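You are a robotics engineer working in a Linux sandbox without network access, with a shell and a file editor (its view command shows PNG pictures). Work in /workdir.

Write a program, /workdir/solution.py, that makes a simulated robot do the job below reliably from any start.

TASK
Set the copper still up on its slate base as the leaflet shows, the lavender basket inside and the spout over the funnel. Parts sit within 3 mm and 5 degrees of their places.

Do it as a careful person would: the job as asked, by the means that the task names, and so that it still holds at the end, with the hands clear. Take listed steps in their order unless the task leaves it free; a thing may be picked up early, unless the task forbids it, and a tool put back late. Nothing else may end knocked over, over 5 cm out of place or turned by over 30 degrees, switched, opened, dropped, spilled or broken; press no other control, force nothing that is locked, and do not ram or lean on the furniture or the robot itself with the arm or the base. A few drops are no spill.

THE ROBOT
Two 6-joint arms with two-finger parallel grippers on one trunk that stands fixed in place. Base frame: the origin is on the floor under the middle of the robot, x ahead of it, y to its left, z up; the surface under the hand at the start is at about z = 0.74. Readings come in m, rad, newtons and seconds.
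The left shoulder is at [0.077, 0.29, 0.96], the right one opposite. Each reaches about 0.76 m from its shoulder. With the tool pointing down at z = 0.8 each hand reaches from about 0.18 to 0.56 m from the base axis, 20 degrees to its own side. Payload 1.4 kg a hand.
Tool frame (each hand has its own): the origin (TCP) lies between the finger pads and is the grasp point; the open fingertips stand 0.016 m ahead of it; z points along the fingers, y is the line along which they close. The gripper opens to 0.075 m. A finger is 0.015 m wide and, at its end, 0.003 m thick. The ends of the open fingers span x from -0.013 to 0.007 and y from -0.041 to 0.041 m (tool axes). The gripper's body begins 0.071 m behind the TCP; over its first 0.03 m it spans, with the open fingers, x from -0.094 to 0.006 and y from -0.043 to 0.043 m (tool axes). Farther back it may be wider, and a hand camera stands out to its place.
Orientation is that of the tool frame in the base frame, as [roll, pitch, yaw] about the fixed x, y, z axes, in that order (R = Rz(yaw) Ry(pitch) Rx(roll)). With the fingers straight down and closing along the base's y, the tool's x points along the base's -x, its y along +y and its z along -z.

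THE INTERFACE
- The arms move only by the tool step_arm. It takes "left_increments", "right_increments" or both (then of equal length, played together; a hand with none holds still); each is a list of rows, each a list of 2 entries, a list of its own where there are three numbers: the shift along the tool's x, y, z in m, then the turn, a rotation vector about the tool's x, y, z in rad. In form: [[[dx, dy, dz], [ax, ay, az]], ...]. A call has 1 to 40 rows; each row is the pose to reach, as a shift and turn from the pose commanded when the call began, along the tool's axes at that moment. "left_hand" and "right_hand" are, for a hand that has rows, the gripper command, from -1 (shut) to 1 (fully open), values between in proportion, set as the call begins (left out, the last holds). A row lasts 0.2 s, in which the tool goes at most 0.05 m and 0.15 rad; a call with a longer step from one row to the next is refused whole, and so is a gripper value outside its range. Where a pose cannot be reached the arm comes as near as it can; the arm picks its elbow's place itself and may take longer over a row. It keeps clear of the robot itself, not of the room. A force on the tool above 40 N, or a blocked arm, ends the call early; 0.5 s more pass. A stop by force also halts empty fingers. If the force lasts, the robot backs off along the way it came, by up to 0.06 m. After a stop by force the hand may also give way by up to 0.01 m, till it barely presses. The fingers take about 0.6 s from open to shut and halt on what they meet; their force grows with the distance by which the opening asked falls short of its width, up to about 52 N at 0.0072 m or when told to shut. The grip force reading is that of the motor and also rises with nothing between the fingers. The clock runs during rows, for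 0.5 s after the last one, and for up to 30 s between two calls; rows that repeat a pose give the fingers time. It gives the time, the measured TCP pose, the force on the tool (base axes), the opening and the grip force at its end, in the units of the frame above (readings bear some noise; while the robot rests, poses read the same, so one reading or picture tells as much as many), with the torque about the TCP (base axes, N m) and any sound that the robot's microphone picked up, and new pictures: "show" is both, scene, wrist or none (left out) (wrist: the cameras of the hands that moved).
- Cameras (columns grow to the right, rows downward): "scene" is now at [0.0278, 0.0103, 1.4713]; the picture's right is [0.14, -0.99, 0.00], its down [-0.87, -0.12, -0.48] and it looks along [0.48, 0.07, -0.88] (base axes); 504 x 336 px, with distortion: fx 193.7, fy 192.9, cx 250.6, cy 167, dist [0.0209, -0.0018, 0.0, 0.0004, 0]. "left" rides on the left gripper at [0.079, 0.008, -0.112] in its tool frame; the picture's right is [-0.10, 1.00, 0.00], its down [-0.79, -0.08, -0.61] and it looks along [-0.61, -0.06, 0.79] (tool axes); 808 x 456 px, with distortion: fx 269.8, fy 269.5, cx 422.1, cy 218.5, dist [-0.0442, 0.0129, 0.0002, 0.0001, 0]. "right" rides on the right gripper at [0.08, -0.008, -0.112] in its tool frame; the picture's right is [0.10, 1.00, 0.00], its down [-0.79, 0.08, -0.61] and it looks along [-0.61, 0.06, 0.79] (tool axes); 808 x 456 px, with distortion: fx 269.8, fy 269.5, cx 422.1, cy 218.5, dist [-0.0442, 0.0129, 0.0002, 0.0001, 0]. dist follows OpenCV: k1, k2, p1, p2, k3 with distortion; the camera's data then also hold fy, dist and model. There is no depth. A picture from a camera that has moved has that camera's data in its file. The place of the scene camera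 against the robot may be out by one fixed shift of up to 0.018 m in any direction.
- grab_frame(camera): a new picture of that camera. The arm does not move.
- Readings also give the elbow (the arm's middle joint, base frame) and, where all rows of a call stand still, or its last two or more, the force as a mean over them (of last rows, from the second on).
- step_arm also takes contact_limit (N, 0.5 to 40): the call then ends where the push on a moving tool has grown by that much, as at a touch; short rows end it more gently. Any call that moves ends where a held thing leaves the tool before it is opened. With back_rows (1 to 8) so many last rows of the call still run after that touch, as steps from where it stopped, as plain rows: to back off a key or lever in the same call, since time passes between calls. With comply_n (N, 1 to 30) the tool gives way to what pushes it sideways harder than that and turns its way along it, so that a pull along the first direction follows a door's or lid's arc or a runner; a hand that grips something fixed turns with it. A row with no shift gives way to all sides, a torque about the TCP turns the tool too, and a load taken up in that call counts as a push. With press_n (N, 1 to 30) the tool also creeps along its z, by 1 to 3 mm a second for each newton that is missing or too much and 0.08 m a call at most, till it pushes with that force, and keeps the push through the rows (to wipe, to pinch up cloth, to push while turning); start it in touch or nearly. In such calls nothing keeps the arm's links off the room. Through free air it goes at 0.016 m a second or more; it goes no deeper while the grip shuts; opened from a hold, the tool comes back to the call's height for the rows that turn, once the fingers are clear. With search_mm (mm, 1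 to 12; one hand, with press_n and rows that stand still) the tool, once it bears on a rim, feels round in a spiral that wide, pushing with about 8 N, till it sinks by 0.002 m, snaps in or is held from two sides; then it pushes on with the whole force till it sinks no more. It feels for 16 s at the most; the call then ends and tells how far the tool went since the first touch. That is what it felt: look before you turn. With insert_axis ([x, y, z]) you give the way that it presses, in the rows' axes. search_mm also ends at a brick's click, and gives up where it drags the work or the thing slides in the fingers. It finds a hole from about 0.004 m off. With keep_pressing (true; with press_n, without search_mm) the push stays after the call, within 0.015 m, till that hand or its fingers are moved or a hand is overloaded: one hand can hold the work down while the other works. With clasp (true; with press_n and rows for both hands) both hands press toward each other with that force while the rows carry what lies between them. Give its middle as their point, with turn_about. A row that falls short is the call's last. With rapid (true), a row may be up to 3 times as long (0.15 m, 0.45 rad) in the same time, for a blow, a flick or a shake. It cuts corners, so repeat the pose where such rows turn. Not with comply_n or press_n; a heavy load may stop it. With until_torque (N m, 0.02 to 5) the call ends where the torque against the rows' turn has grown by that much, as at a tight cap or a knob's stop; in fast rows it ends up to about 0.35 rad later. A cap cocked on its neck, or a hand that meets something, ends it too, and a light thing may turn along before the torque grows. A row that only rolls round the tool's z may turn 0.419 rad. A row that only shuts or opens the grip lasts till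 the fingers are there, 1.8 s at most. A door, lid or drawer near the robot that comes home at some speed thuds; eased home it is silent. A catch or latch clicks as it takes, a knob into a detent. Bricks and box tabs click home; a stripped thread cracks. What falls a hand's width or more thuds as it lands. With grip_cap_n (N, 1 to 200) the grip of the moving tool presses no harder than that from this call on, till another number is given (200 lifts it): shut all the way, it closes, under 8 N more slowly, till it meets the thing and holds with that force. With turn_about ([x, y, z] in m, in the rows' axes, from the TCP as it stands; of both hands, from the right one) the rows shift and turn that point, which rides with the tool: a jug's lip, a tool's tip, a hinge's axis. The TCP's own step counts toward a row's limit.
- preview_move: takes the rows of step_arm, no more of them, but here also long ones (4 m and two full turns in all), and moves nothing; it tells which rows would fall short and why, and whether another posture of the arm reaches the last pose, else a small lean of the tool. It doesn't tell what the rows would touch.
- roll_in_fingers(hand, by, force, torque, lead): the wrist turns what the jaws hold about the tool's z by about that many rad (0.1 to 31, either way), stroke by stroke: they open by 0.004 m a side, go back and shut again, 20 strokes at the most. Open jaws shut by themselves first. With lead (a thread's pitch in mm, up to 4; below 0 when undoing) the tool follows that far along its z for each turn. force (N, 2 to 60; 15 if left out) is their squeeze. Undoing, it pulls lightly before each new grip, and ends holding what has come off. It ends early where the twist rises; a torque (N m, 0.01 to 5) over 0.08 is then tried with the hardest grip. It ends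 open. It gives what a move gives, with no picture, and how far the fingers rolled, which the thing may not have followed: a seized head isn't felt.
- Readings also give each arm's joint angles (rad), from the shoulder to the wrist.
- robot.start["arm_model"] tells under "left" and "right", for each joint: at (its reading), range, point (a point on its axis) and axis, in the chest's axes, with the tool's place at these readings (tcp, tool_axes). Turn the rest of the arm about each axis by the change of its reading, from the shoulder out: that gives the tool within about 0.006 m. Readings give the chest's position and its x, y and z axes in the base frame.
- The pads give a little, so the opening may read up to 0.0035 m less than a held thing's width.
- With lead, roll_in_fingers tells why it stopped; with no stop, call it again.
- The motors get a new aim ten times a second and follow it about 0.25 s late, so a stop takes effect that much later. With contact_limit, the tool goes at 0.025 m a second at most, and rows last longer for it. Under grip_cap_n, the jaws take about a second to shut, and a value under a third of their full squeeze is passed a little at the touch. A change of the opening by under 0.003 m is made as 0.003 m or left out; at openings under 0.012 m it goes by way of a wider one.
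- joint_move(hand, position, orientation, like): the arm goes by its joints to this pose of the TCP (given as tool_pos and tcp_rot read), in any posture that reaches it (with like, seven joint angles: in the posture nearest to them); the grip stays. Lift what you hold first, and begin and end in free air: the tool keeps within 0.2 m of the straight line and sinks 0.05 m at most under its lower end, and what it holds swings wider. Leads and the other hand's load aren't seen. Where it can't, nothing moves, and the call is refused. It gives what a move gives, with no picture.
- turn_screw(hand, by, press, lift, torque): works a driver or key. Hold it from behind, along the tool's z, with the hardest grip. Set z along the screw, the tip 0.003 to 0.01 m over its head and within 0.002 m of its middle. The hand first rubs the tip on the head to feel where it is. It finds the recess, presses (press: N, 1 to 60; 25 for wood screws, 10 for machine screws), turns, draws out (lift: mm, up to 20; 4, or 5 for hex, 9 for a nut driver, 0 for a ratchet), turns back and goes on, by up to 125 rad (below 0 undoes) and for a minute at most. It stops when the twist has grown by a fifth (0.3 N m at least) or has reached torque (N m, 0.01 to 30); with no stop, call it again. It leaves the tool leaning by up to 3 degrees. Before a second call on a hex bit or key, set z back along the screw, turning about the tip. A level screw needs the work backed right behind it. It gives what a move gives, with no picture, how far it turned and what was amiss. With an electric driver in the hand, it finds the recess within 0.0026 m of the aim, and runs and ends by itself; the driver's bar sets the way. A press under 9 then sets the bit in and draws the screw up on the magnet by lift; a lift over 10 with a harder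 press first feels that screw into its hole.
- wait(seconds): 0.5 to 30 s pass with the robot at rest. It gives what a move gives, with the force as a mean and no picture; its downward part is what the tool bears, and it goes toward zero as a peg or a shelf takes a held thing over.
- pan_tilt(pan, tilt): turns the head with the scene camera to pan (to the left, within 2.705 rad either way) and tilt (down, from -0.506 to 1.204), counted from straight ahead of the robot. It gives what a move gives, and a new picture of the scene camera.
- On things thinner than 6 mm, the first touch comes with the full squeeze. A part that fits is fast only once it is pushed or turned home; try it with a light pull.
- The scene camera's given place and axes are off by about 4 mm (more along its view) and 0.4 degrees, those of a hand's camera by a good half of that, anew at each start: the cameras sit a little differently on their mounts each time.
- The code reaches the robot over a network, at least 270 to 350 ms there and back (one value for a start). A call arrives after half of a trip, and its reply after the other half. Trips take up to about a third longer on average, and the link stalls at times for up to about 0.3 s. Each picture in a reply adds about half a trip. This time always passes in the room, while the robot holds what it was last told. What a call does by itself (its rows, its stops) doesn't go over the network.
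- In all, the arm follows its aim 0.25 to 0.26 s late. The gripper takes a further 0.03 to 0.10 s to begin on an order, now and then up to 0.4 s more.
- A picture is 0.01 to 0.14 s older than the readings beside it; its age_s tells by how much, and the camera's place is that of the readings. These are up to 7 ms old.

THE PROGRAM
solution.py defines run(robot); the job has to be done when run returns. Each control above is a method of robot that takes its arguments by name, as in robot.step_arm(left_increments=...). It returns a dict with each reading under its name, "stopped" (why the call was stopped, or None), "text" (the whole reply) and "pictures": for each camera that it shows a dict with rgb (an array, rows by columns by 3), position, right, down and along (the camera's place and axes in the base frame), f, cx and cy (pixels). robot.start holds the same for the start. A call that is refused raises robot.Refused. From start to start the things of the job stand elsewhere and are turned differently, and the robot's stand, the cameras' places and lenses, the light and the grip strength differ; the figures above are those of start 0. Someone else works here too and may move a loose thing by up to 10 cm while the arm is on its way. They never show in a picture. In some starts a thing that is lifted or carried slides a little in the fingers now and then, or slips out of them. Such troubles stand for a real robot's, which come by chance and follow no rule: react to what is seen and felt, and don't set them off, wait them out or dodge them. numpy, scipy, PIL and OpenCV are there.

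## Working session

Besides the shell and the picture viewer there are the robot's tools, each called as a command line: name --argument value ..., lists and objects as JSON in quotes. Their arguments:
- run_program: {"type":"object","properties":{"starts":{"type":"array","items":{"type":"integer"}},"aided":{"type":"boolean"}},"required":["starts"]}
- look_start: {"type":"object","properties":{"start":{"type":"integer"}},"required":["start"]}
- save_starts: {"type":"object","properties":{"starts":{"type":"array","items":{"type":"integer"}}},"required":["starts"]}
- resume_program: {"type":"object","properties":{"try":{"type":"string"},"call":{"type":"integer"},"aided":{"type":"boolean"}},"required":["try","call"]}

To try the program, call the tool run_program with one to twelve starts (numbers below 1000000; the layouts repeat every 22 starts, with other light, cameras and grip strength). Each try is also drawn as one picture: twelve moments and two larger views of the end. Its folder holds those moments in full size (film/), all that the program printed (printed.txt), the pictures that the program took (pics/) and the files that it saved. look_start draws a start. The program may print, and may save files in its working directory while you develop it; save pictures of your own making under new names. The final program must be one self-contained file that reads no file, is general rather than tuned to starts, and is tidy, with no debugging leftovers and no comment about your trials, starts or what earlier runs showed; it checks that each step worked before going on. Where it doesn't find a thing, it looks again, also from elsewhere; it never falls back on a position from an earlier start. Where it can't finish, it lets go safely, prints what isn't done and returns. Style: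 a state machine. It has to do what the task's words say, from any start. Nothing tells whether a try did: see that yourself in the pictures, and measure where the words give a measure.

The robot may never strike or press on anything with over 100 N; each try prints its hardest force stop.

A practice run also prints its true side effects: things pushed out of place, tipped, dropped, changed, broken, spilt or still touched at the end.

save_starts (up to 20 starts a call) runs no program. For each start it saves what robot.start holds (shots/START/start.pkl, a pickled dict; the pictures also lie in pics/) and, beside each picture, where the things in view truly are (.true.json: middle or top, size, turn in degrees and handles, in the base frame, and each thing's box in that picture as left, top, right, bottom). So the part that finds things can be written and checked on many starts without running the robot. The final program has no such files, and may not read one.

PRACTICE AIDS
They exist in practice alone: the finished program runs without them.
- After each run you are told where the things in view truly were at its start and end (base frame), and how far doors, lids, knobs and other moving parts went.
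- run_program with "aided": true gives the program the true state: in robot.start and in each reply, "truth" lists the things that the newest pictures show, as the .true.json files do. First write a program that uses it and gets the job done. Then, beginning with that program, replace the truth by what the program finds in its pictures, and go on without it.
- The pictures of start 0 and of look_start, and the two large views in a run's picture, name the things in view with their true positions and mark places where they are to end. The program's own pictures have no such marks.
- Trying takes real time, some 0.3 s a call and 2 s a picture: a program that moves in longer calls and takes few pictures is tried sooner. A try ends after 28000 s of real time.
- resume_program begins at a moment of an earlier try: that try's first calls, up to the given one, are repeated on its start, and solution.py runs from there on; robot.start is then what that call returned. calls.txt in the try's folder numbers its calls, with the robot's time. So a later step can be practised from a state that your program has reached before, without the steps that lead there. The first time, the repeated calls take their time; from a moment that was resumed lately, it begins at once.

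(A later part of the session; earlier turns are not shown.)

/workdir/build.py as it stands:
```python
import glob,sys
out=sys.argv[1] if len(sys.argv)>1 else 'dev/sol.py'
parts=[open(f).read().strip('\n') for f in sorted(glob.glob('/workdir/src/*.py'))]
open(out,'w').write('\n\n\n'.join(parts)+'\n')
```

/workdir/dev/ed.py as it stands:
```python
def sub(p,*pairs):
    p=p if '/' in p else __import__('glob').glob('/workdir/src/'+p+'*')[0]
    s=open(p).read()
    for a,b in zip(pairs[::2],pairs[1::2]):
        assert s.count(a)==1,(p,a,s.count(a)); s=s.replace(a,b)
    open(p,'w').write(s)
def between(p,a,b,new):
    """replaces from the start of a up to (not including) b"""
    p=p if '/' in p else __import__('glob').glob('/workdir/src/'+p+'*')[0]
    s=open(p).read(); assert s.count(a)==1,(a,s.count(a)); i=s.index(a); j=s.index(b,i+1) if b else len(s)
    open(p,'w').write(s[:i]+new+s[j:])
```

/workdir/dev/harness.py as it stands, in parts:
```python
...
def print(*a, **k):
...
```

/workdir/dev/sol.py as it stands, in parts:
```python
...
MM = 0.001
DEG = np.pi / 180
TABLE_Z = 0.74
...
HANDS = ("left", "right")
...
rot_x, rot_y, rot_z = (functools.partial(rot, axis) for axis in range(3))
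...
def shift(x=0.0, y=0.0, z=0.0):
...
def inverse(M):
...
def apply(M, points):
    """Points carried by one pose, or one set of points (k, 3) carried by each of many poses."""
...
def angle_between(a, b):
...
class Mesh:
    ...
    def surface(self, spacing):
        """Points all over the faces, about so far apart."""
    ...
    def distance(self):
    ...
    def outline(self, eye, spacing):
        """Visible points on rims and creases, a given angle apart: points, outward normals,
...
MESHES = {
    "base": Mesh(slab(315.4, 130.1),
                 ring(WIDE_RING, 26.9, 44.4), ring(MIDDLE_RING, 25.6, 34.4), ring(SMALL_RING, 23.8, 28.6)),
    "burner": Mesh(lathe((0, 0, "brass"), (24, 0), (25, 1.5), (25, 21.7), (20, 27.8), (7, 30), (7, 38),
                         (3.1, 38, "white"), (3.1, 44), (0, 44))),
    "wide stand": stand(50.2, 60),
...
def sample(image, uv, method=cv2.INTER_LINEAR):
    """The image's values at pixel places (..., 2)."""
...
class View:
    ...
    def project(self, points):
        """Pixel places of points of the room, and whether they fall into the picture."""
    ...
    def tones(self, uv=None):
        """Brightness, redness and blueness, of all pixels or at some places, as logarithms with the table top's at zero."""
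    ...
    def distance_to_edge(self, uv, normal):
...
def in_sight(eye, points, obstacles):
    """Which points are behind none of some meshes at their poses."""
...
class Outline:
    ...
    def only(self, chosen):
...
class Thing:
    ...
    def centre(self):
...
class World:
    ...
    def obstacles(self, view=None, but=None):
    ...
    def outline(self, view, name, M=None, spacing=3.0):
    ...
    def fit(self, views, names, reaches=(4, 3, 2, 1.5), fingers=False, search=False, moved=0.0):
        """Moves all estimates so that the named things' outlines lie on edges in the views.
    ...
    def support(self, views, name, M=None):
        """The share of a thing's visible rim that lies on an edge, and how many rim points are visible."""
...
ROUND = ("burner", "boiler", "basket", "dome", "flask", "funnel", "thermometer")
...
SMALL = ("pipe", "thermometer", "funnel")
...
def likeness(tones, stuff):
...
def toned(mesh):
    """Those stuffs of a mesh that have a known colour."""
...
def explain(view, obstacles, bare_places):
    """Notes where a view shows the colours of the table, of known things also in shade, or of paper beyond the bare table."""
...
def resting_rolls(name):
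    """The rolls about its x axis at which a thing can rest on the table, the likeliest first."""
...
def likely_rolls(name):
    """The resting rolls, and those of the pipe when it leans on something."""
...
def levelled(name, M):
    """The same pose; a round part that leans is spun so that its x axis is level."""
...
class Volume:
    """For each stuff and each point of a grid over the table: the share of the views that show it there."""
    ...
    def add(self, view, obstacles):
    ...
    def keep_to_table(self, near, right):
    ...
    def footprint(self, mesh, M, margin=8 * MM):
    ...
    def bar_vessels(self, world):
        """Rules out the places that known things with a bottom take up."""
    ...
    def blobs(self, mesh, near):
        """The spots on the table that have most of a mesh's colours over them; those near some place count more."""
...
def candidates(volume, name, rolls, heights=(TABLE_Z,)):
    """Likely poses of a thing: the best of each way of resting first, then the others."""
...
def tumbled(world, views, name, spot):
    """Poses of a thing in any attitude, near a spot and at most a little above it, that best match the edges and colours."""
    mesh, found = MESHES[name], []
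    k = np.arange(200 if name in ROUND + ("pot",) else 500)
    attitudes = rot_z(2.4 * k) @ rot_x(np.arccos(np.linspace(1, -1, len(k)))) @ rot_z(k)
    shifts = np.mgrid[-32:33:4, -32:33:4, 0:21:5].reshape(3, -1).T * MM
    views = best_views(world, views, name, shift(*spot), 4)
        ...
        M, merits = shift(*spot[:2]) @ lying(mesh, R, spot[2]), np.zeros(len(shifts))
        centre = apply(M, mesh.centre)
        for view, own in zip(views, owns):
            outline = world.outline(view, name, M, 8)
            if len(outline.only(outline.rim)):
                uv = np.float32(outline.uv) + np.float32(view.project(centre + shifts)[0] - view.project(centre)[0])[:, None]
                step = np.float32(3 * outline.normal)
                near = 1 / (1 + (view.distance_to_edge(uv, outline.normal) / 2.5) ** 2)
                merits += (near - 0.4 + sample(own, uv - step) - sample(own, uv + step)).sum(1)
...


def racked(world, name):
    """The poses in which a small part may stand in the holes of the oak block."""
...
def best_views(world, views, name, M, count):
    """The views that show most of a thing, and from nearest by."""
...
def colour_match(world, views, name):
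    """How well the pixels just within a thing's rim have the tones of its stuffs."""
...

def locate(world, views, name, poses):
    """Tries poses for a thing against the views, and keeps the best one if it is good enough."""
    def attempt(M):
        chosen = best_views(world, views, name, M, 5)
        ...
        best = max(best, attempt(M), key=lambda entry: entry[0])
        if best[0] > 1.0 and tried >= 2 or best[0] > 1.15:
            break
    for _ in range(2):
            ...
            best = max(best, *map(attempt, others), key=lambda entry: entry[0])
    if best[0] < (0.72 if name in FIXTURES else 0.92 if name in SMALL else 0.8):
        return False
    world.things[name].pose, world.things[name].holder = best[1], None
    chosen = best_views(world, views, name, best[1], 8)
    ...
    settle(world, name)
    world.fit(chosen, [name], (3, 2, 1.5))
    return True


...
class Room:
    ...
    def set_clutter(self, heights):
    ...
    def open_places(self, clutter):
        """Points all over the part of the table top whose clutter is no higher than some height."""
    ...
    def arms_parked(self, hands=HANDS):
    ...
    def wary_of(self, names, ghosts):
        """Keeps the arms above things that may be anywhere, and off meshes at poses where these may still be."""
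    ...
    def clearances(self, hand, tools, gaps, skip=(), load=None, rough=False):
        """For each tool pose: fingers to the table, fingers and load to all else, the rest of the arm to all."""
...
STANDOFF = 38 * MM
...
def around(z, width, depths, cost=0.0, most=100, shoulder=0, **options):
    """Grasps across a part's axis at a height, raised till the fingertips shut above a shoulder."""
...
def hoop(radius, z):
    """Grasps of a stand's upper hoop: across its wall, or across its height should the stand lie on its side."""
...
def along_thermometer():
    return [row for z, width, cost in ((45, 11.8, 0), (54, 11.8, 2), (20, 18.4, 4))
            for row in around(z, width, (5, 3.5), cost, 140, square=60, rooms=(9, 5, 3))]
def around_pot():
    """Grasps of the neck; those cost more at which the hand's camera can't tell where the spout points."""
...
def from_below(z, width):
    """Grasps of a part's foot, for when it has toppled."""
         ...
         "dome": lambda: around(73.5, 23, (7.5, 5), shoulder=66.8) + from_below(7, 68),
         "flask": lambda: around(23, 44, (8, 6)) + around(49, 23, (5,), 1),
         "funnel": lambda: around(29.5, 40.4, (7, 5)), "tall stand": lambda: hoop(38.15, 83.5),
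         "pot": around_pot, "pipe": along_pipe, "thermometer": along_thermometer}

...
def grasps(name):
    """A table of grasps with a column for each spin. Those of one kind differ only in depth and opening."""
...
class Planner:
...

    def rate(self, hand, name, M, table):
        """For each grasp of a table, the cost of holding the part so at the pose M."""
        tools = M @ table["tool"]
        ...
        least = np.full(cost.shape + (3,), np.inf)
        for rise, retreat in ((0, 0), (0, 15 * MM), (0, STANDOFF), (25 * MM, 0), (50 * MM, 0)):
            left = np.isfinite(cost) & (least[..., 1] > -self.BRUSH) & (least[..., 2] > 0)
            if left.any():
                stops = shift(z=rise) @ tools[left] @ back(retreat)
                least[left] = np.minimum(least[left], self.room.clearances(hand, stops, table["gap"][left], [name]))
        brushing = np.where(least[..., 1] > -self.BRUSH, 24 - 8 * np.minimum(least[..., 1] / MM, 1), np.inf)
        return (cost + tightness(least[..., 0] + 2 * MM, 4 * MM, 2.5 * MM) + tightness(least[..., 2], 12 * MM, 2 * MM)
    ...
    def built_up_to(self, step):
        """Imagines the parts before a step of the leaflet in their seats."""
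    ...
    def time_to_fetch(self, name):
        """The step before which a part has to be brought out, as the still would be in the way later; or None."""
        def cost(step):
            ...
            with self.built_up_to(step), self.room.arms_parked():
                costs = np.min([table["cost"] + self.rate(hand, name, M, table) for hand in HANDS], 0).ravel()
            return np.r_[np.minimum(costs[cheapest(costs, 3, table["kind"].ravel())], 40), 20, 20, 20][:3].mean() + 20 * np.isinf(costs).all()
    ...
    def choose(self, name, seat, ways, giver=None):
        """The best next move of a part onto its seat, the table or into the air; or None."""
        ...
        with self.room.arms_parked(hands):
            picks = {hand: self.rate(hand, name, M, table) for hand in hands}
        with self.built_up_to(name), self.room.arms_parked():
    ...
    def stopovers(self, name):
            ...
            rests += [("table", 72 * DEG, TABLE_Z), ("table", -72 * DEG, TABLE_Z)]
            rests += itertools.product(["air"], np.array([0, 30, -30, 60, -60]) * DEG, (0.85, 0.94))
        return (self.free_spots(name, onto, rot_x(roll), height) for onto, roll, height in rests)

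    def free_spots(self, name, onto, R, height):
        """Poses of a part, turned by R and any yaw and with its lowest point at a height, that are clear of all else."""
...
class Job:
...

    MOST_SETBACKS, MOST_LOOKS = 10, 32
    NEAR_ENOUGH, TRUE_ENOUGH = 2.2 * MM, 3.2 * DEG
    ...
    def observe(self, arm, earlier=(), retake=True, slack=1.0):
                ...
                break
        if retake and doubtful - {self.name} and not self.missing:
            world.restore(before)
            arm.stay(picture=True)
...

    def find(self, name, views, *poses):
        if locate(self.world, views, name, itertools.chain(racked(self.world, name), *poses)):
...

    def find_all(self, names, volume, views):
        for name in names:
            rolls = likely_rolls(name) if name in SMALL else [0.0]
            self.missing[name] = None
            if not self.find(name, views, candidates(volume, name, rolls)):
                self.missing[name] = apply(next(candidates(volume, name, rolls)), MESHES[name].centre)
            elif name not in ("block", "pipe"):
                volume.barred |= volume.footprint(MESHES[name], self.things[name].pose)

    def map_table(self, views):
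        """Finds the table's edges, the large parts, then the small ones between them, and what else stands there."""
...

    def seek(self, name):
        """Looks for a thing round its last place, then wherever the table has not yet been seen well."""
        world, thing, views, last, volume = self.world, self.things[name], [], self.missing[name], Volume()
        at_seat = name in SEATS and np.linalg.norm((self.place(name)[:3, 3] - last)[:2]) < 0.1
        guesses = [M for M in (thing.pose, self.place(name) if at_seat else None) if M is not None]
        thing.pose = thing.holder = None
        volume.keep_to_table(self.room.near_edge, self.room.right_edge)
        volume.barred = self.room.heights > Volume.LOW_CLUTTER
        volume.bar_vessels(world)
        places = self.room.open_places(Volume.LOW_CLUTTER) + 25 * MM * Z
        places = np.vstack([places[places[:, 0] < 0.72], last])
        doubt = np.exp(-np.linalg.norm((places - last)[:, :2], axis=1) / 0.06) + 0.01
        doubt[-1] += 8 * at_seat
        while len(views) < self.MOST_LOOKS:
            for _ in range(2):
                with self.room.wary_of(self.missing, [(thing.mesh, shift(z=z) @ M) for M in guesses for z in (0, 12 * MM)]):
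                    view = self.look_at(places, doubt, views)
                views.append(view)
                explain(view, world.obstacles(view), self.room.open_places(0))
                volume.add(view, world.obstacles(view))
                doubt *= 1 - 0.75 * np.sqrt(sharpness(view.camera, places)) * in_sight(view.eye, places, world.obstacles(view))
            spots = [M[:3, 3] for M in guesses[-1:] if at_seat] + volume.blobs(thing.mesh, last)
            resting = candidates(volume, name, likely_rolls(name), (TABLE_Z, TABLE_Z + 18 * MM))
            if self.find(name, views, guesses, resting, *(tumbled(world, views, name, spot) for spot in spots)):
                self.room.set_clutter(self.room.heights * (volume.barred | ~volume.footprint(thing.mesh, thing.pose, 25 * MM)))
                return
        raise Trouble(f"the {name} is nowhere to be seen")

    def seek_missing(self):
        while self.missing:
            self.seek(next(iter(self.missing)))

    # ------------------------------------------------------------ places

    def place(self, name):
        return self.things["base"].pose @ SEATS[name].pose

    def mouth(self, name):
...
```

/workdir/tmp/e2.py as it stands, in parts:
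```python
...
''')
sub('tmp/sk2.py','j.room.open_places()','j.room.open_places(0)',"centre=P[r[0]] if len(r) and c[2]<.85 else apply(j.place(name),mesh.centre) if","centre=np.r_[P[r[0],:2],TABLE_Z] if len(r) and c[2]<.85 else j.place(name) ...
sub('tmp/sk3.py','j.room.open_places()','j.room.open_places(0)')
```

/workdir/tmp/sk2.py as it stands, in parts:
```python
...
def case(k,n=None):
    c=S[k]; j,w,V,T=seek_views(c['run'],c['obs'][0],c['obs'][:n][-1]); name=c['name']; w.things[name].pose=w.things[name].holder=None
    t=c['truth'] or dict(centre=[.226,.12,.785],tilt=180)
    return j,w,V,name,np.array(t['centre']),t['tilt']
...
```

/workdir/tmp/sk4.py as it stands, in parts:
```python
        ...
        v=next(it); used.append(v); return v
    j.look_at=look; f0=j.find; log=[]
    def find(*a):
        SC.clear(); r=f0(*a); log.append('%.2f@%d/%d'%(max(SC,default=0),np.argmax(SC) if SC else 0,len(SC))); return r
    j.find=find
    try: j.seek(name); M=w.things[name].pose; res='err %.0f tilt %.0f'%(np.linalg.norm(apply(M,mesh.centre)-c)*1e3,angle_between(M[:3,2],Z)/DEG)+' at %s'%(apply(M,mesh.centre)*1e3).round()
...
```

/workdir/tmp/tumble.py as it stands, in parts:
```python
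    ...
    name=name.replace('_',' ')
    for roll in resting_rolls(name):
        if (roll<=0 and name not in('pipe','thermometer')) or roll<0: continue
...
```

```bash
cd /workdir && cat > tmp/sk5.py <<'E'
from sk2 import *
import sol
j,w,V,name,c,tilt=case(29,2); mesh=MESHES[name]
for v in V: explain(v,w.obstacles(v),j.room.open_places(0))
locate(w,V,name,tumbled(w,V,name,j.place(name)[:3,3])); M=w.things[name].pose
j,w,V,name,c,tilt=case(31,10); w.things[name].pose=M
print([(v.n,round(w.support([v],name)[0],2),w.support([v],name)[1],round(w.support([v],'boiler')[0],2)) for v in V], [v.n for v in best_views(w,V,name,M,5)])
sheet([crop(v,items(w,v),c,.09,250) for v in V],5)
E
./py tmp/sk5.py
```

```text
[(225, np.float64(0.79), np.int64(105), np.float64(0.87)), (226, np.float64(0.62), np.int64(88), np.float64(0.99)), (227, np.float64(1.0), np.int64(4), np.float64(0.96)), (229, np.float64(0.93), np.int64(153), np.float64(1.0)), (230, np.float64(0.88), np.int64(48), np.float64(0.99)), (231, np.float64(0.76), np.int64(63), np.float64(1.0)), (232, np.float64(0.9), np.int64(48), np.float64(1.0)), (233, np.float64(0.39), np.int64(113), np.float64(0.98)), (234, np.float64(0.91), np.int64(69), np.float64(0.98)), (236, np.float64(0.94), np.int64(52), np.float64(0.94))] [229, 225, 234, 231, 233]
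```

View /workdir/tmp/a.png

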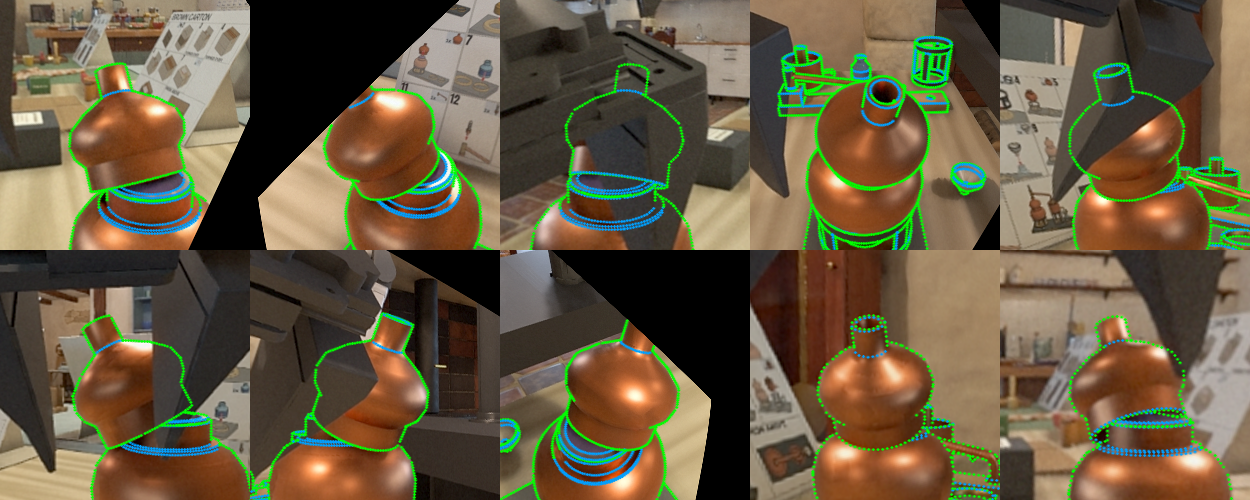

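```bash
cd /workdir && cat >> tmp/sk5.py <<'E'
w.things[name].pose=None; spot=j.place(name)[:3,3]
print('true low',(apply(M,mesh.corners)[:,2].min()-spot[2])*1e3,(apply(M,mesh.centre)-spot)*1e3)
for v in V: explain(v,w.obstacles(v),j.room.open_places(0))
for n in (2,4,10):
    U=best_views(w,V[:n],name,shift(*spot),4); print([v.n for v in U])
    L=list(tumbled(w,V[:n],name,spot))
    for P in [M]+L:
        s=[]
        for v in U:
            own=np.maximum(np.max([likeness(v.tones(),st) for st in toned(mesh)],0)-v.usual,0); o=w.outline(v,name,P,8); o.only(o.rim)
            if len(o): s.append('%d:%.1f %.1f %.1f'%(len(o),(1/(1+(v.distance_to_edge(o.uv,o.normal)/2.5)**2)-.4).sum(),sample(own,o.uv-3*o.normal).sum(),-sample(own,o.uv+3*o.normal).sum()))
        print('  ',round(np.linalg.norm(apply(P,mesh.centre)-c)*1e3),round(angle_between(P[:3,2],M[:3,2])/DEG),' | '.join(s))
E
./py tmp/sk5.py | tail -25
```

```text
true low -5.527517598430398 [-9.89 32.29 47.  ]
[226, 225]
   2 0 33:14.3 8.0 -0.0 | 38:18.8 13.4 -1.4
   29 119 43:-4.5 0.1 -0.0 | 49:-8.4 9.6 -9.4
   15 93 46:-6.2 7.0 -4.6 | 37:-6.1 5.6 -2.7
   17 25 33:-7.1 5.3 -5.8 | 50:-6.5 10.7 -8.0
   11 121 38:-3.8 3.7 -3.4 | 43:-3.1 14.9 -9.5
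   29 107 42:-7.3 0.0 -0.0 | 49:-11.2 10.1 -8.3
   16 63 37:-6.0 4.0 -3.9 | 38:-1.1 8.1 -4.5
[226, 229, 225]
   2 0 33:14.3 8.0 -0.0 | 60:28.8 19.2 -3.1 | 38:18.8 13.4 -1.4
   19 143 29:2.3 7.2 -3.6 | 65:7.5 11.0 -3.9 | 42:-0.6 7.7 -4.4
   19 134 37:0.9 11.0 -5.9 | 62:-1.2 6.9 -1.3 | 38:2.5 11.5 -8.7
   10 116 24:-4.8 4.1 -3.1 | 64:-5.7 7.2 -0.6 | 39:-4.8 13.1 -8.1
   13 118 33:-6.9 13.5 -8.9 | 63:0.3 9.4 -1.8 | 38:-7.2 10.0 -7.8
   14 139 29:-1.9 8.6 -5.1 | 64:-9.1 4.1 -6.3 | 34:-3.8 8.1 -6.5
   9 126 50:-4.7 9.4 -4.0 | 47:-9.1 2.9 -1.8 | 48:-5.6 12.5 -8.7
[226, 233, 229, 225]
   2 0 33:14.3 8.0 -0.0 | 42:10.9 6.3 -0.3 | 60:28.8 19.2 -3.1 | 38:18.8 13.4 -1.4
   19 143 29:2.3 7.2 -3.6 | 41:-4.2 3.1 -2.8 | 65:7.5 11.0 -3.9 | 42:-0.6 7.7 -4.4
   19 134 37:0.9 11.0 -5.9 | 34:-4.2 4.9 -3.4 | 62:-1.2 6.9 -1.3 | 38:2.5 11.5 -8.7
   24 28 48:-2.8 7.0 -7.3 | 58:-4.5 12.1 -10.8 | 50:-1.1 6.6 -2.7 | 39:-3.2 7.9 -6.0
   10 116 24:-4.8 4.1 -3.1 | 37:-8.9 2.9 -2.8 | 64:-5.7 7.2 -0.6 | 39:-4.8 13.1 -8.1
   13 118 33:-6.9 13.5 -8.9 | 44:-8.8 4.5 -2.9 | 63:0.3 9.4 -1.8 | 38:-7.2 10.0 -7.8
   15 139 35:-5.6 11.2 -9.6 | 34:-5.1 2.3 -1.3 | 64:-8.3 3.6 -3.8 | 32:-3.5 7.6 -5.8
```

```bash
cd /workdir && cat > tmp/e4.py <<'E'
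from ed import *
sub('50','np.mgrid[-32:33:4, -32:33:4, 0:21:5]','np.mgrid[-40:41:5, -40:41:5, -6:19:6]',
'''        centre = apply(M, mesh.centre)
        for view, own''','''        for view, own''',
'''                uv = np.float32(outline.uv) + np.float32(view.project(centre + shifts)[0] - view.project(centre)[0])[:, None]
                step = np.float32(3 * outline.normal)
''','''                uv, step = view.project(outline.points + shifts[:, None])[0], 3 * outline.normal
''','near a spot and at most a little above it,','lying about at a spot,',
'''def locate(world, views, name, poses):
    """Tries poses for a thing against the views, and keeps the best one if it is good enough."""
''','''def locate(world, views, name, poses, plenty=1.0):
    """Tries poses for a thing against the views till one scores plenty. Keeps the best and gives its score, or 0."""
''','''        if best[0] > 1.0 and tried >= 2 or best[0] > 1.15:
''','''        if best[0] > plenty + 0.15 * (tried < 2):
''','''else 0.8):
        return False
''','''else 0.8):
        return 0.0
''','''    world.fit(chosen, [name], (3, 2, 1.5))
    return True
''','''    world.fit(chosen, [name], (3, 2, 1.5))
    return best[0]
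''')
between('80','    def find(self','    def find_all','')
between('80','    def find_all','    def map_table','''    def find_all(self, names, volume, views):
        for name in names:
            poses = racked(self.world, name), candidates(volume, name, likely_rolls(name) if name in SMALL else [0.0])
            if not locate(self.world, views, name, itertools.chain(*poses)):
                self.missing[name] = apply(next(candidates(volume, name, resting_rolls(name)[:1])), MESHES[name].centre)
            elif name not in ("block", "pipe"):
                volume.barred |= volume.footprint(MESHES[name], self.things[name].pose)

''')
between('80','    def seek(self','    def seek_missing','''    def seek(self, name):
        """Looks for a thing round its last place, then wherever the table has not yet been seen well.

        Where it matches less than plainly, it is looked at again.
        """
        world, thing, views, volume = self.world, self.things[name], [], Volume()
        at_seat = name in SEATS and np.linalg.norm((self.place(name)[:3, 3] - self.missing[name])[:2]) < 0.1
        seats = [self.place(name)] if at_seat else []
        guesses, sighted = seats + [thing.pose] * (thing.pose is not None), False
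        volume.keep_to_table(self.room.near_edge, self.room.right_edge)
        volume.barred, thing.pose, thing.holder = self.room.heights > Volume.LOW_CLUTTER, None, None
        volume.bar_vessels(world)
        places = self.room.open_places(Volume.LOW_CLUTTER) + 25 * MM * Z
        places = np.vstack([places[places[:, 0] < 0.72], self.missing[name]])
        doubt = np.exp(-np.linalg.norm((places - places[-1])[:, :2], axis=1) / 0.06) + 0.01
        doubt[-1] += 8 * at_seat
        while len(views) < self.MOST_LOOKS:
            for _ in range(2):
                with self.room.wary_of(self.missing, [(thing.mesh, shift(z=z) @ M) for M in guesses for z in (0, 12 * MM)]):
                    view = self.look_at(places, doubt, views)
                views.append(view)
                explain(view, world.obstacles(view), self.room.open_places(0))
                volume.add(view, world.obstacles(view))
                doubt *= 1 - 0.75 * np.sqrt(sharpness(view.camera, places)) * in_sight(view.eye, places, world.obstacles(view))
            resting = candidates(volume, name, likely_rolls(name), (TABLE_Z, TABLE_Z + 18 * MM))
            others = (tumbled(world, views, name, spot) for spot in [M[:3, 3] for M in seats] + volume.blobs(thing.mesh, places[-1]))
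            score = locate(world, views, name, itertools.chain(guesses, racked(world, name), resting, *others), self.PLAIN_MATCH)
            if score > self.PLAIN_MATCH or score and sighted:
                self.room.set_clutter(self.room.heights * (volume.barred | ~volume.footprint(thing.mesh, thing.pose, 25 * MM)))
                del self.missing[name]
                return
            if score:
                guesses, sighted, places[-1], doubt[-1] = guesses + [thing.pose], True, thing.centre(), 50
                thing.pose = None
        raise Trouble(f"the {name} is nowhere to be seen")

''')
sub('80','MOST_SETBACKS, MOST_LOOKS = 10, 32','MOST_SETBACKS, MOST_LOOKS, PLAIN_MATCH = 10, 32, 1.2')
sub('tmp/sk4.py','f0=j.find;','f0=sol.__dict__.setdefault("_loc",sol.locate);','j.find=find','sol.locate=find')
sub('tmp/sk2.py','[.226,.12,.785]','[.225,.213,.782]')
E
./py tmp/e4.py && python build.py && printf '%s\n' 24 25 26 29 30 31 32 33 35 36 37 41 43 44 45 46 47 54 55 56 58 59 60 11 22 40 0 2 3 6 7 10 14 23 28 61 | xargs -P2 -n1 ./py tmp/sk4.py
```

```text
25 boiler 48 last 33 mm off 4 err 1 tilt 48 at [559. 220. 798.] 1.16@31/43 1.20@1/3 18s
26 boiler 48 last 33 mm off 2 NOT FOUND 1.14@44/45 13s
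24 tall stand 79 last 94 mm off 2 NOT FOUND 1.04@36/38 36s
30 dome 28 last 30 mm off 2 err 2 tilt 28 at [360. 207. 918.] 1.21@25/26 8s
29 dome 28 last 30 mm off 4 err 2 tilt 28 at [360. 207. 918.] 1.16@25/37 1.16@1/38 36s
31 dome 28 last 30 mm off 4 err 1 tilt 27 at [360. 206. 918.] 1.14@25/45 1.19@1/38 38s
32 dome 28 last 30 mm off 4 err 1 tilt 27 at [360. 206. 918.] 1.13@44/45 1.14@27/46 29s
33 dome 28 last 30 mm off 4 err 1 tilt 28 at [360. 206. 918.] 1.06@25/39 1.15@1/44 22s
36 funnel 57 last 30 mm off 2 NOT FOUND 1.12@39/41 5s
35 funnel 57 last 30 mm off 4 err 1 tilt 58 at [268.  50. 753.] 1.10@3/41 1.11@4/42 15s
41 thermometer 96 last 142 mm off 2 NOT FOUND 1.10@28/32 3s
37 pot 90 last 152 mm off 4 err 1 tilt 90 at [ 586. -239.  772.] 1.06@37/38 1.22@0/3 16s
43 dome 180 last 126 mm off 2 err 4 tilt 179 at [225. 210. 779.] 1.32@30/31 8s
44 dome 180 last 126 mm off 2 err 1 tilt 179 at [225. 213. 783.] 1.30@31/32 8s
45 dome 180 last 126 mm off 2 err 0 tilt 179 at [225. 213. 782.] 1.21@35/36 9s
47 dome 180 last 6 mm off 2 err 1 tilt 180 at [226. 213. 782.] 1.24@24/25 8s
46 dome 180 last 6 mm off 2 err 0 tilt 180 at [225. 213. 782.] 1.26@25/26 10s
55 funnel 57 last 96 mm off 2 err 2 tilt 58 at [275.  31. 771.] 1.24@3/4 2s
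56 funnel 57 last 96 mm off 2 err 2 tilt 57 at [276.  31. 771.] 1.20@1/2 2s
58 funnel 57 last 96 mm off 2 err 2 tilt 58 at [276.  31. 770.] 1.20@33/34 7s
54 funnel 57 last 96 mm off 4 err 2 tilt 58 at [275.  31. 771.] 1.17@30/42 1.15@43/44 31s
59 funnel 57 last 54 mm off 4 err 2 tilt 57 at [246.  80. 753.] 1.18@32/44 1.17@35/47 26s
60 funnel 57 last 54 mm off 4 err 2 tilt 57 at [246.  80. 753.] 1.10@10/42 1.14@36/42 26s
11 pipe 91 last 69 mm off 2 NOT FOUND 0.84@32/36 29s
22 pipe 91 last 49 mm off 2 err 2 tilt 91 at [ 550. -224.  750.] 1.24@2/3 13s
0 boiler 0 last 17 mm off 2 err 2 tilt 0 at [572. 383. 779.] 1.30@0/3 2s
40 pipe 0 last 1 mm off 2 err 1 tilt 0 at [ 435. -172.  786.] 1.25@0/3 14s
2 pot 0 last 33 mm off 2 NOT FOUND 1.09@1/39 19s
6 basket 0 last 81 mm off 2 NOT FOUND 1.06@37/39 7s
7 wide stand 0 last 79 mm off 2 err 1 tilt 0 at [287. 343. 770.] 1.23@1/3 2s
10 burner 0 last 53 mm off 2 err 2 tilt 0 at [533. 283. 762.] 1.28@1/3 2s
14 flask 0 last 60 mm off 2 err 1 tilt 0 at [ 361. -312.  768.] 1.20@1/3 2s
23 flask 0 last 80 mm off 2 NOT FOUND 1.11@37/39 5s
28 burner 0 last 38 mm off 2 err 2 tilt 0 at [278. 239. 762.] 1.23@1/3 2s
3 tall stand 0 last 30 mm off 2 NOT FOUND 1.15@1/37 34s
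61 dome 0 last 66 mm off 2 err 1 tilt 0 at [ 553. -106.  781.] 1.24@3/4 3s
```

```bash
cd /workdir && cat > tmp/sk6.py <<'E'
from sk2 import *
ims=[]
for a in sys.argv[1:]:
    k,n=map(int,a.split(':')); j,w,V,name,c,tilt=case(k,n); w.things[name].pose=S[k]['found']
    print([(v.n,round(w.support([v],name)[0],2),w.support([v],name)[1],round(colour_match(w,[v],name),2)) for v in V])
    ims+=[crop(v,items(w,v),c,.11,400,spacing=4) for v in V]
sheet(ims,3)
E
./py tmp/sk6.py 11:2
```

```text
[(406, np.float64(0.88), np.int64(153), np.float32(0.62)), (407, np.float64(0.35), np.int64(103), np.float32(0.06))]
```

View /workdir/tmp/a.png

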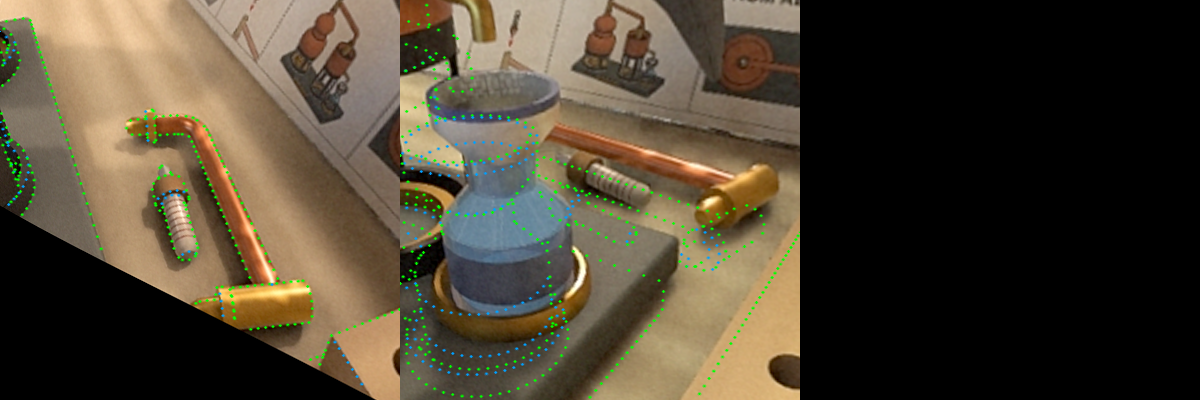

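```bash
cd /workdir && ./lg 026_start94 404 408 | cut -c1-260; echo; grep -h "RETAKE" runs/02[4-9]*/log.txt | wc -l;  grep -h "OBS" runs/02[4-9]*/log.txt | wc -l; cat > tmp/mis.py <<'E'
import glob,re
for f in sorted(glob.glob('/workdir/runs/02[4-9]*/log.txt')):
    L=open(f).read().split('\n')
    for i,l in enumerate(L):
        if 'OBS' in l:
            bad=[m for m in re.findall(r'(\w[\w ]*) (0\.\d+)/(\d+)',l) if float(m[1])<.5 and int(m[2])>=30]
            if len(bad)>=2 or 'RETAKE' in l and 0: print(f[14:26],L[i-2][:110].strip(),L[i-1].strip()[:30],'|',l.strip()[:200])
E
python tmp/mis.py | cut -c1-330 | head -20
```

```text
 #404 r rows 1 [ 0 2 -13 7 1 2] F [4 1 0] gap 21.8
 #405 r rows 1 [ -1 1 -11 6 1 1] F [-1 0 -1] gap 21.8
PLAN pipe #405 t=918 
 #406 r rows 26 [-4 -8 1 0 -5 -1] F [ 0 0 -1] gap 21.8 miss [travel] 1.8
 OBS #406 ['pipe'] 0.5s
 #407 r rows 6 [ -5 9 -29 5 -5 2] F [-2 1 -2] gap 21.8 miss [travel] 8.6
 FAR #407 8.6
 OBS #407 base 0.48/184 d0.0|wide 0.38/39 d0.0|dome 0.19/31 d0.0|flask 0.35/60 d0.0|funne 0.29/70 d0.0|tall 0.41/224 d0.0|pot 0.36/177 d0.0|therm 0.28/40 d0.0|block 0.35/159 d0.1 ['pipe'] 0.
APPROACH pipe #407 t=928 right air cost 16.4 lean 14/75
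 #408 r rows 20 [ 4 6 6 -5 5 5] F [0 0 0] gap 17.8 miss [travel] 0.9
 OBS #408 pipe 0.95/159 d0.7 [] 0.7s


32
3981
026_start94/ miss [travel] 8.6 FAR #407 8.6 | OBS #407 base 0.48/184 d0.0|wide  0.38/39 d0.0|dome 0.19/31 d0.0|flask 0.35/60 d0.0|funne 0.29/70 d0.0|tall  0.41/224 d0.0|pot 0.36/177 d0.0|therm 0.28/40 d0.0|block 0.35/159 d0.1 play [ 0.2 -0.6 -0.8
027_start106 miss [travel] 5.5 FAR #384 5.5 | OBS #384 base 0.50/139 d0.3|flask 0.48/31 d0.2|funne 0.43/37 d0.1|tall  0.29/106 d0.0|block 0.54/155 d0.5 play [-2.2 -1.3 -1.  -0.4 -0.6  1.8] missing ['thermometer']  0.7s
027_start106 miss [travel] 1.8 #426 l rows 1 lag(mrad) [ 1  1 | OBS #426 pot 0.35/94 d0.1|therm 0.33/69 d0.2 play [-1.3 -0.5  0.   0.4 -0.6 -0.2] missing ['thermometer'] RETAKE1 0.8s
029_start113 #139 l rows 8 lag(mrad) [ 3 -1  1  4  4  8] F [ 1 -1  1] gap 40.6 miss [travel] 1.3 | OBS #139 baske 0.06/85 d0.0|flask 0.00/24 d0.0|pot 0.22/36 d0.0|pipe 0.07/54 d0.0|therm 0.20/15 d1.0|block 0.24/41 d0.0 play [-0.   0.   0.1  0.6  0.3  0.6] missing ['dome']  1.5s
029_start113 #162 l rows 18 lag(mrad) [  3  11 -14   6  -2   1] F [-2 -2  0] gap 40.6 miss [travel] 1.9 | OBS #162 baske 0.10/41 d0.0|pipe 0.43/47 d0.0|block 0.42/36 d0.0 play [ 0.4 -0.2 -0.1  0.7  0.2  1.1] missing ['dome']  2.8s
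029_start113 miss [travel] 4.3 FAR #182 4.3 | OBS #182 baske 0.15/82 d0.1|funne 0.17/35 d0.1 play [ 1.5 -0.5 -0.7 -0.3  0.8 -0.2] missing ['dome']  1.3s
029_start113 #215 l rows 22 lag(mrad) [ 3  6 -6  4  4 11] F [ 0  0 -1] gap 40.6 miss [travel] 1.4 | OBS #215 baske 0.26/54 d0.1|tall  0.31/55 d0.0 play [ 0.7  0.2 -0.2 -1.4 -1.  -0.3] missing ['dome']  1.1s
029_start113 #282 l rows 13 lag(mrad) [  5   8 -16   7  -1   3] F [-2  0 -1] gap 40.6 miss [travel] 3.1 | OBS #282 baske 0.24/71 d0.0|funne 0.24/37 d0.0 play [ 0.2 -0.4 -0.4  0.6  0.9 -0.4] missing ['dome']  1.0s
029_start113 #312 l rows 17 lag(mrad) [ 3  3 -2  2  4  7] F [-2  2  0] gap 40.6 miss [travel] 1.7 | OBS #312 baske 0.13/79 d0.0|tall  0.19/124 d0.0|therm 0.00/15 d0.0|block 0.04/25 d0.0 play [ 0.8 -0.2 -0.4  0.1 -0.  -0.4] missing ['dome']  1.0s
```

```bash
cd /workdir && cat > tmp/e5.py <<'E'
from ed import *
sub('80','''        if retake and doubtful - {self.name} and not self.missing:
''','''        if retake and doubtful - {self.name} and ("base" in doubtful or not self.missing):
''')
sub('50','''    k = np.arange(200 if name in ROUND + ("pot",) else 500)
    attitudes = rot_z(2.4 * k) @ rot_x(np.arccos(np.linspace(1, -1, len(k)))) @ rot_z(k)
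''','''    k = np.arange(200 if name in ROUND else 300)
    attitudes = rot_z(2.4 * k) @ rot_x(np.arccos(np.linspace(1, 0 if "stand" in name else -1, len(k)))) @ rot_z(k)
''')
sub('65','((45, 11.8, 0), (54, 11.8, 2), (20, 18.4, 4))','((45, 11.8, 0), (54, 11.8, 2), (20, 18.4, 4), (7, 7.2, 12))')
sub('tmp/tumble.py',"for roll in resting_rolls(name):","for roll in resting_rolls(name)+[np.pi]*(name in('dome','flask','boiler','pot')):")
E
./py tmp/e5.py && python build.py && ./py tmp/g1.py | head -9 && ./tb dome flask boiler pot thermometer funnel pipe
```

```text
[0.35 0.1  0.74] -90.0994793245702
0 83 [ 0.99 -0.12 -0.1 ] gap 0.2 {'left': (1, 28.8), 'right': (0, inf)} (np.float64(33.1), 'left', 'seat', array([0.  , 0.  , 0.01]))
0 90 [ 0.99 -0.   -0.1 ] gap 2.2 {'left': (1, 29.7), 'right': (0, inf)} (np.float64(33.9), 'left', 'seat', array([0.  , 0.  , 0.01]))
0.001 83 [ 0.99 -0.12 -0.1 ] gap 0.1 {'left': (1, 28.4), 'right': (0, inf)} (np.float64(32.6), 'left', 'seat', array([0.  , 0.  , 0.01]))
0.001 90 [ 0.99 -0.   -0.1 ] gap 3.2 {'left': (1, 29.7), 'right': (0, inf)} (np.float64(33.9), 'left', 'seat', array([0.  , 0.  , 0.01]))
0.002 83 [ 0.99 -0.12 -0.1 ] gap 0.9 {'left': (1, 28.0), 'right': (0, inf)} (np.float64(32.3), 'left', 'seat', array([0.  , 0.  , 0.01]))
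0.002 90 [ 0.99 -0.   -0.1 ] gap 4.2 {'left': (1, 29.7), 'right': (0, inf)} (np.float64(33.9), 'left', 'seat', array([0.  , 0.  , 0.01]))
0.004 83 [ 0.99 -0.12 -0.1 ] gap 2.9 {'left': (1, 27.6), 'right': (0, inf)} (np.float64(31.9), 'left', 'seat', array([0.  , 0.  , 0.01]))
0.004 90 [ 0.99 -0.   -0.1 ] gap 6.2 {'left': (1, 29.7), 'right': (0, inf)} (np.float64(33.9), 'left', 'seat', array([0.  , 0.  , 0.01]))
dome 76 ok 11/12 s s Ts s s s Ts s s X s s 13s
flask 90 ok 12/12 s Ts s s Ts s Ts Ts Ts Ts s s 19s
dome 124 ok 12/12 Ts Ts Ts Ts Ts s Ts Ts s s Ts Ts 26s
flask 113 ok 10/12 Ts X Ts Ts X Ts Ts Ts Ts Ts Ts Ts 21s
flask 180 ok 0/12 X X X X X X X X X X X X 16s
dome 180 ok 12/12 Ts Ts Ts Ts Ts Ts Ts Ts Ts Ts TTs Ts 18s
boiler 125 ok 3/12 X X X X X X X Ts s X X s 12s
pot 49 ok 12/12 s s s s Ts s Ts s s Ts Ts s 16s
boiler 180 ok 0/12 X X X X X X X X X X X X 11s
pot 90 ok 9/12 s s X Ts s X X Ts Ts Ts Ts s 28s
thermometer 96 ok 11/12 Ts Ts s s Ts X Ts s s s Ts s 31s
pot 140 ok 0/12 X X X X X X X X X X X X 16s
funnel 57 ok 12/12 s s s s s s s s s s s s 12s
pot 180 ok 0/12 X X X X X X X X X X X X 17s
funnel 180 ok 0/12 X X X X X X X X X X X X 14s
pipe 91 ok 10/12 X s s A s A X A A A A s 50s
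```

```bash
cd /workdir && cp -r src tmp/src_v23 && grep -n "7, 7.2, 12\|PLAIN_MATCH\|\"base\" in doubtful" src/* | cut -c1-150 && cat > tmp/e6.py <<'E'
from ed import *
sub('65','''    def rate(self, hand, name, M, table):
''','''    def rate(self, hand, name, M, table, brush=0.0):
''','(least[..., 1] > -self.BRUSH) & (least[..., 2] > 0)','(least[..., 1] > -brush) & (least[..., 2] > 0)',
'np.where(least[..., 1] > -self.BRUSH, 24','np.where(least[..., 1] > -brush, 24',
'self.rate(hand, name, M, table) for hand in HANDS], 0)','self.rate(hand, name, M, table, self.BRUSH) for hand in HANDS], 0)',
'picks = {hand: self.rate(hand, name, M, table) for','picks = {hand: self.rate(hand, name, M, table, self.BRUSH) for',
'''         "flask": lambda: around(23, 44, (8, 6)) + around(49, 23, (5,), 1),
         "funnel": lambda: around(29.5, 40.4, (7, 5)), "tall stand": lambda: hoop(38.15, 83.5),
         "pot": around_pot, "pipe"''','''         "flask": lambda: around(23, 44, (8, 6)) + around(49, 23, (5,), 1) + from_below(12, 44),
         "funnel": lambda: around(29.5, 40.4, (7, 5)) + from_below(8, 12.2), "tall stand": lambda: hoop(38.15, 83.5),
         "pot": lambda: around_pot() + from_below(3, 68), "pipe"''')
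E
./py tmp/e6.py && python build.py && ./py tmp/g1.py | head -5 && ./tb flask pot thermometer funnel
```

```text
src/65_plan.py:59:    return [row for z, width, cost in ((45, 11.8, 0), (54, 11.8, 2), (20, 18.4, 4), (7, 7.2, 12))
src/80_job.py:17:    MOST_SETBACKS, MOST_LOOKS, PLAIN_MATCH = 10, 32, 1.2
src/80_job.py:84:        if retake and doubtful - {self.name} and ("base" in doubtful or not self.missing):
src/80_job.py:193:            score = locate(world, views, name, itertools.chain(guesses, racked(world, name), resting, *others), self.PLAIN_MATCH)
src/80_job.py:194:            if score > self.PLAIN_MATCH or score and sighted:
[0.35 0.1  0.74] -90.0994793245702
0 83 [ 0.99 -0.12 -0.1 ] gap 0.2 {'left': (1, 28.8), 'right': (0, inf)} (np.float64(33.1), 'left', 'seat', array([0.  , 0.  , 0.01]))
0 90 [ 0.99 -0.   -0.1 ] gap 2.2 {'left': (1, 29.7), 'right': (0, inf)} (np.float64(33.9), 'left', 'seat', array([0.  , 0.  , 0.01]))
0.001 83 [ 0.99 -0.12 -0.1 ] gap 0.1 {'left': (1, 28.4), 'right': (0, inf)} (np.float64(32.6), 'left', 'seat', array([0.  , 0.  , 0.01]))
0.001 90 [ 0.99 -0.   -0.1 ] gap 3.2 {'left': (1, 29.7), 'right': (0, inf)} (np.float64(33.9), 'left', 'seat', array([0.  , 0.  , 0.01]))
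pot 49 ok 12/12 s s s s Ts s Ts s s Ts Ts s 20s
flask 90 ok 12/12 s Ts s s Ts s Ts Ts Ts Ts s s 21s
pot 90 ok 9/12 s s X Ts s X X Ts Ts Ts Ts s 25s
flask 113 ok 12/12 Ts Ts Ts Ts TTs Ts Ts Ts Ts Ts Ts Ts 32s
pot 140 ok 0/12 X X X X X X X X X X X X 19s
pot 180 ok 0/12 X X X X X X X X X X X X 20s
flask 180 ok 6/12 Ts X Ts Ts Ts X X X Ts Ts X X 31s
funnel 57 ok 12/12 s s s s s s s s s s s s 17s
thermometer 96 ok 11/12 Ts Ts s s Ts X Ts s s s Ts s 45s
funnel 180 ok 0/12 X X X X X X X X X X X X 28s
```

```bash
cd /workdir && cat > tmp/e7.py <<'E'
from ed import *
sub('65','''        for rise, retreat in ((0, 0), (0, 15 * MM), (0, STANDOFF), (25 * MM, 0), (50 * MM, 0)):
''','''        for rise, retreat, gaps in ((0, 0, "gap"), (0, 15 * MM, "gap"), (0, STANDOFF, "gap"), (0, 0, "width"),
                                    (25 * MM, 0, "gap"), (50 * MM, 0, "gap")):
''','self.room.clearances(hand, stops, table["gap"][left], [name])','self.room.clearances(hand, stops, table[gaps][left], [name])',
'''            rests += itertools.product(["air"], np.array([0, 30, -30, 60, -60]) * DEG, (0.85, 0.94))
''','''            rests += itertools.product(["air"], np.array([0, 30, -30, 60, -60]) * DEG, (0.85, 0.94))
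        elif tilt > 100 * DEG:
            rests += itertools.product(["air"], np.array([30, 60, 90, 120]) * DEG, (0.85, 0.94))
''')
E
./py tmp/e7.py && python build.py && ./py tmp/g1.py | head -5 && ./tb flask pot funnel boiler
```

```text
[0.35 0.1  0.74] -90.0994793245702
0 83 [ 0.99 -0.12 -0.1 ] gap 0.2 {'left': (1, 28.8), 'right': (0, inf)} (np.float64(41.1), 'left', 'table', array([0.  , 0.  , 0.01]))
0 90 [ 0.99 -0.   -0.1 ] gap 2.2 {'left': (1, 29.7), 'right': (0, inf)} (np.float64(42.0), 'left', 'table', array([0.  , 0.  , 0.01]))
0.001 83 [ 0.99 -0.12 -0.1 ] gap 0.1 {'left': (1, 28.4), 'right': (0, inf)} (np.float64(40.6), 'left', 'table', array([0.  , 0.  , 0.01]))
0.001 90 [ 0.99 -0.   -0.1 ] gap 3.2 {'left': (1, 29.7), 'right': (0, inf)} (np.float64(42.2), 'left', 'table', array([0.  , 0.  , 0.01]))
pot 49 ok 12/12 s s s s Ts s Ts s s Ts Ts s 26s
flask 90 ok 12/12 s Ts s s Ts s Ts Ts Ts Ts s s 31s
pot 90 ok 9/12 s s X Ts s X X Ts Ts Ts Ts s 34s
pot 140 ok 0/12 X X X X X X X X X X X X 25s
flask 113 ok 12/12 A A Ts A A A Ts A A A A A 76s
pot 180 ok 0/12 X X X X X X X X X X X X 28s
funnel 57 ok 12/12 s s s s s s s s s s s s 10s
flask 180 ok 12/12 A A A A A A A A A A A A 57s
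funnel 180 ok 12/12 A A A A A A A A A A A A 57s
boiler 125 ok 3/12 X X X X X X X Ts s X X A 30s
boiler 180 ok 0/12 X X X X X X X X X X X X 15s
```

```bash
cd /workdir && cat > tmp/e8.py <<'E'
from ed import *
sub('65','elif tilt > 100 * DEG:','elif tilt > 130 * DEG:','from_below(3, 68)','from_below(1, 68)')
E
./py tmp/e8.py && python build.py && ./tb pot | tail -3; ./fk 0 1 2 3 4 5 6 7 8 10 11 12 13 14 15 16 17 18 19 20 21 2>&1 | cut -c1-260
```

```text
pot 90 ok 12/12 s s Ts Ts s TTs TTs Ts Ts Ts Ts s 40s
pot 140 ok 8/12 A A A A X X Ts A A A X X 45s
pot 180 ok 12/12 A A A A Ts Ts Ts A A A A A 49s
1 187 calls 29s ther:r7 !The still is set up.
0 206 calls 33s ther:rT14 !The still is set up.
3 192 calls 26s ther:l9 !The still is set up.
2 205 calls 33s pot:rT12 !The still is set up.
4 190 calls 26s funn:r10 !The still is set up.
5 191 calls 26s !The still is set up.
7 190 calls 22s ther:r10 !The still is set up.
6 222 calls 32s pot:rT12 pipe:rT14 !The still is set up.
8 195 calls 29s pipe:rA20 !The still is set up.
10 209 calls 40s ther:lT14 pipe:rA13 !The still is set up.
12 200 calls 30s ther:rT20 !The still is set up.
11 201 calls 49s pot:rT10 pipe:rA14 ther:l7 !The still is set up.
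13 210 calls 39s pipe:rT12 ther:rT16 !The still is set up.
14 220 calls 48s pot:r8 pipe:rT9 ther:rT18 !The still is set up.
15 204 calls 33s ther:lT19 !The still is set up.
16 215 calls 54s pipe:rT10 pipe:l8 ther:rT18 !The still is set up.
17 191 calls 40s ther:rT19 !The still is set up.
19 195 calls 35s pot:r12 pipe:rA15 !The still is set up.
18 235 calls 62s funn:rT14 (lift HIT -2) ther:lT87 pipe:rT9 !The still is set up.
20 205 calls 48s ther:lT18 pipe:rA12 !The still is set up.
21 209 calls 48s pipe:lT47 pipe:lA12 !The still is set up.
```

```bash
cd /workdir && mv src src_new && cp -r tmp/src_v22 src && ./fk 18 21 14 16 2>&1 | cut -c1-260; rm -r src && mv src_new src && ./fk 18:1 18:2 21:1 21:2 2>&1 | cut -c1-260
```

```text
21 213 calls 41s pipe:lT47 pipe:lA12 !The still is set up.
18 222 calls 43s funn:rT14 (lift HIT -2) pipe:rT9 ther:r46 !The still is set up.
14 214 calls 52s pot:r8 pipe:rT9 ther:rT18 !The still is set up.
16 213 calls 49s pipe:rT10 pipe:l8 ther:rT18 !The still is set up.
18:2 235 calls 55s funn:rT14 (lift HIT -2) ther:lT87 pipe:rT9 !The still is set up.
18:1 235 calls 60s funn:rT14 (lift HIT -2) ther:lT87 pipe:rT9 !The still is set up.
21:2 210 calls 29s pipe:lT47 pipe:lA13 !The still is set up.
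21:1 206 calls 38s pipe:lT47 pipe:lA12 !The still is set up.
```

```bash
cd /workdir && cat > tmp/g2.py <<'E'
from surveytest import *
j=mapped(int(sys.argv[1])); w=j.world; name='thermometer'; P=j.planner; M=w.things[name].pose=levelled(name,w.things[name].pose); table=grasps(name)
print(w.things[name].centre(),M[:3,2],'fetch',P.time_to_fetch(name), {k:round(float(MESHES[k].distance(apply(inverse(t.pose),apply(M,MESHES[name].surface(.002)))).min())*1e3) for k,t in w.things.items() if k!=name and np.linalg.norm(t.centre()-w.things[name].centre())<.2})
for step in ('burner','flask','funnel','tall stand','pot','pipe','thermometer'):
    with P.built_up_to(step), j.room.arms_parked():
        c=np.array([table['cost']+P.rate(h,name,M,table,P.BRUSH) for h in HANDS]); f=c.min(0).ravel(); k=cheapest(f,4,table['kind'].ravel())
        m=P.choose(name,j.place(name),ASIDE if step!=name else ANY_WAY)
        print(step,[(round(float(f[i])),round(table.ravel()['point'][i][2]*1e3)) for i in k], m and (round(float(m.cost)),m.hand,m.onto,round(m.grasp['point'][2]*1e3)))
E
./py tmp/g2.py 18; ./py tmp/g2.py 1
```

```text
[ 0.19 -0.23  0.75] [ 0.05 -0.99 -0.1 ] fetch boiler {'funnel': 29, 'tall stand': 37, 'block': 7}
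burner [(69, 7), (71, 7)] (83, 'right', 'table', 7)
flask [] None
funnel [] None
tall stand [] None
pot [(45, 45), (49, 45), (52, 45), (54, 20)] (57, 'right', 'table', 45)
pipe [(45, 45), (49, 45), (52, 45), (54, 20)] (57, 'right', 'table', 45)
thermometer [(45, 45), (49, 45), (52, 45), (54, 20)] (46, 'right', 'seat', 45)
[ 0.46 -0.26  0.75] [ 0.98 -0.15 -0.1 ] fetch None {'flask': 64, 'pot': 28, 'pipe': 26, 'block': 4}
burner [(13, 45), (14, 54), (31, 45), (42, 20)] (25, 'right', 'table', 45)
flask [(13, 45), (14, 54), (31, 45), (42, 20)] (29, 'right', 'table', 54)
funnel [(13, 45), (14, 54), (31, 45), (42, 20)] (26, 'right', 'table', 45)
tall stand [(13, 45), (14, 54), (31, 45), (42, 20)] (26, 'right', 'table', 45)
pot [(13, 45), (14, 54), (31, 45), (42, 20)] (25, 'right', 'table', 45)
pipe [(6, 45), (7, 45), (13, 54), (13, 45)] (18, 'right', 'table', 45)
thermometer [(6, 45), (6, 45), (7, 45), (7, 54)] (7, 'right', 'seat', 45)
```

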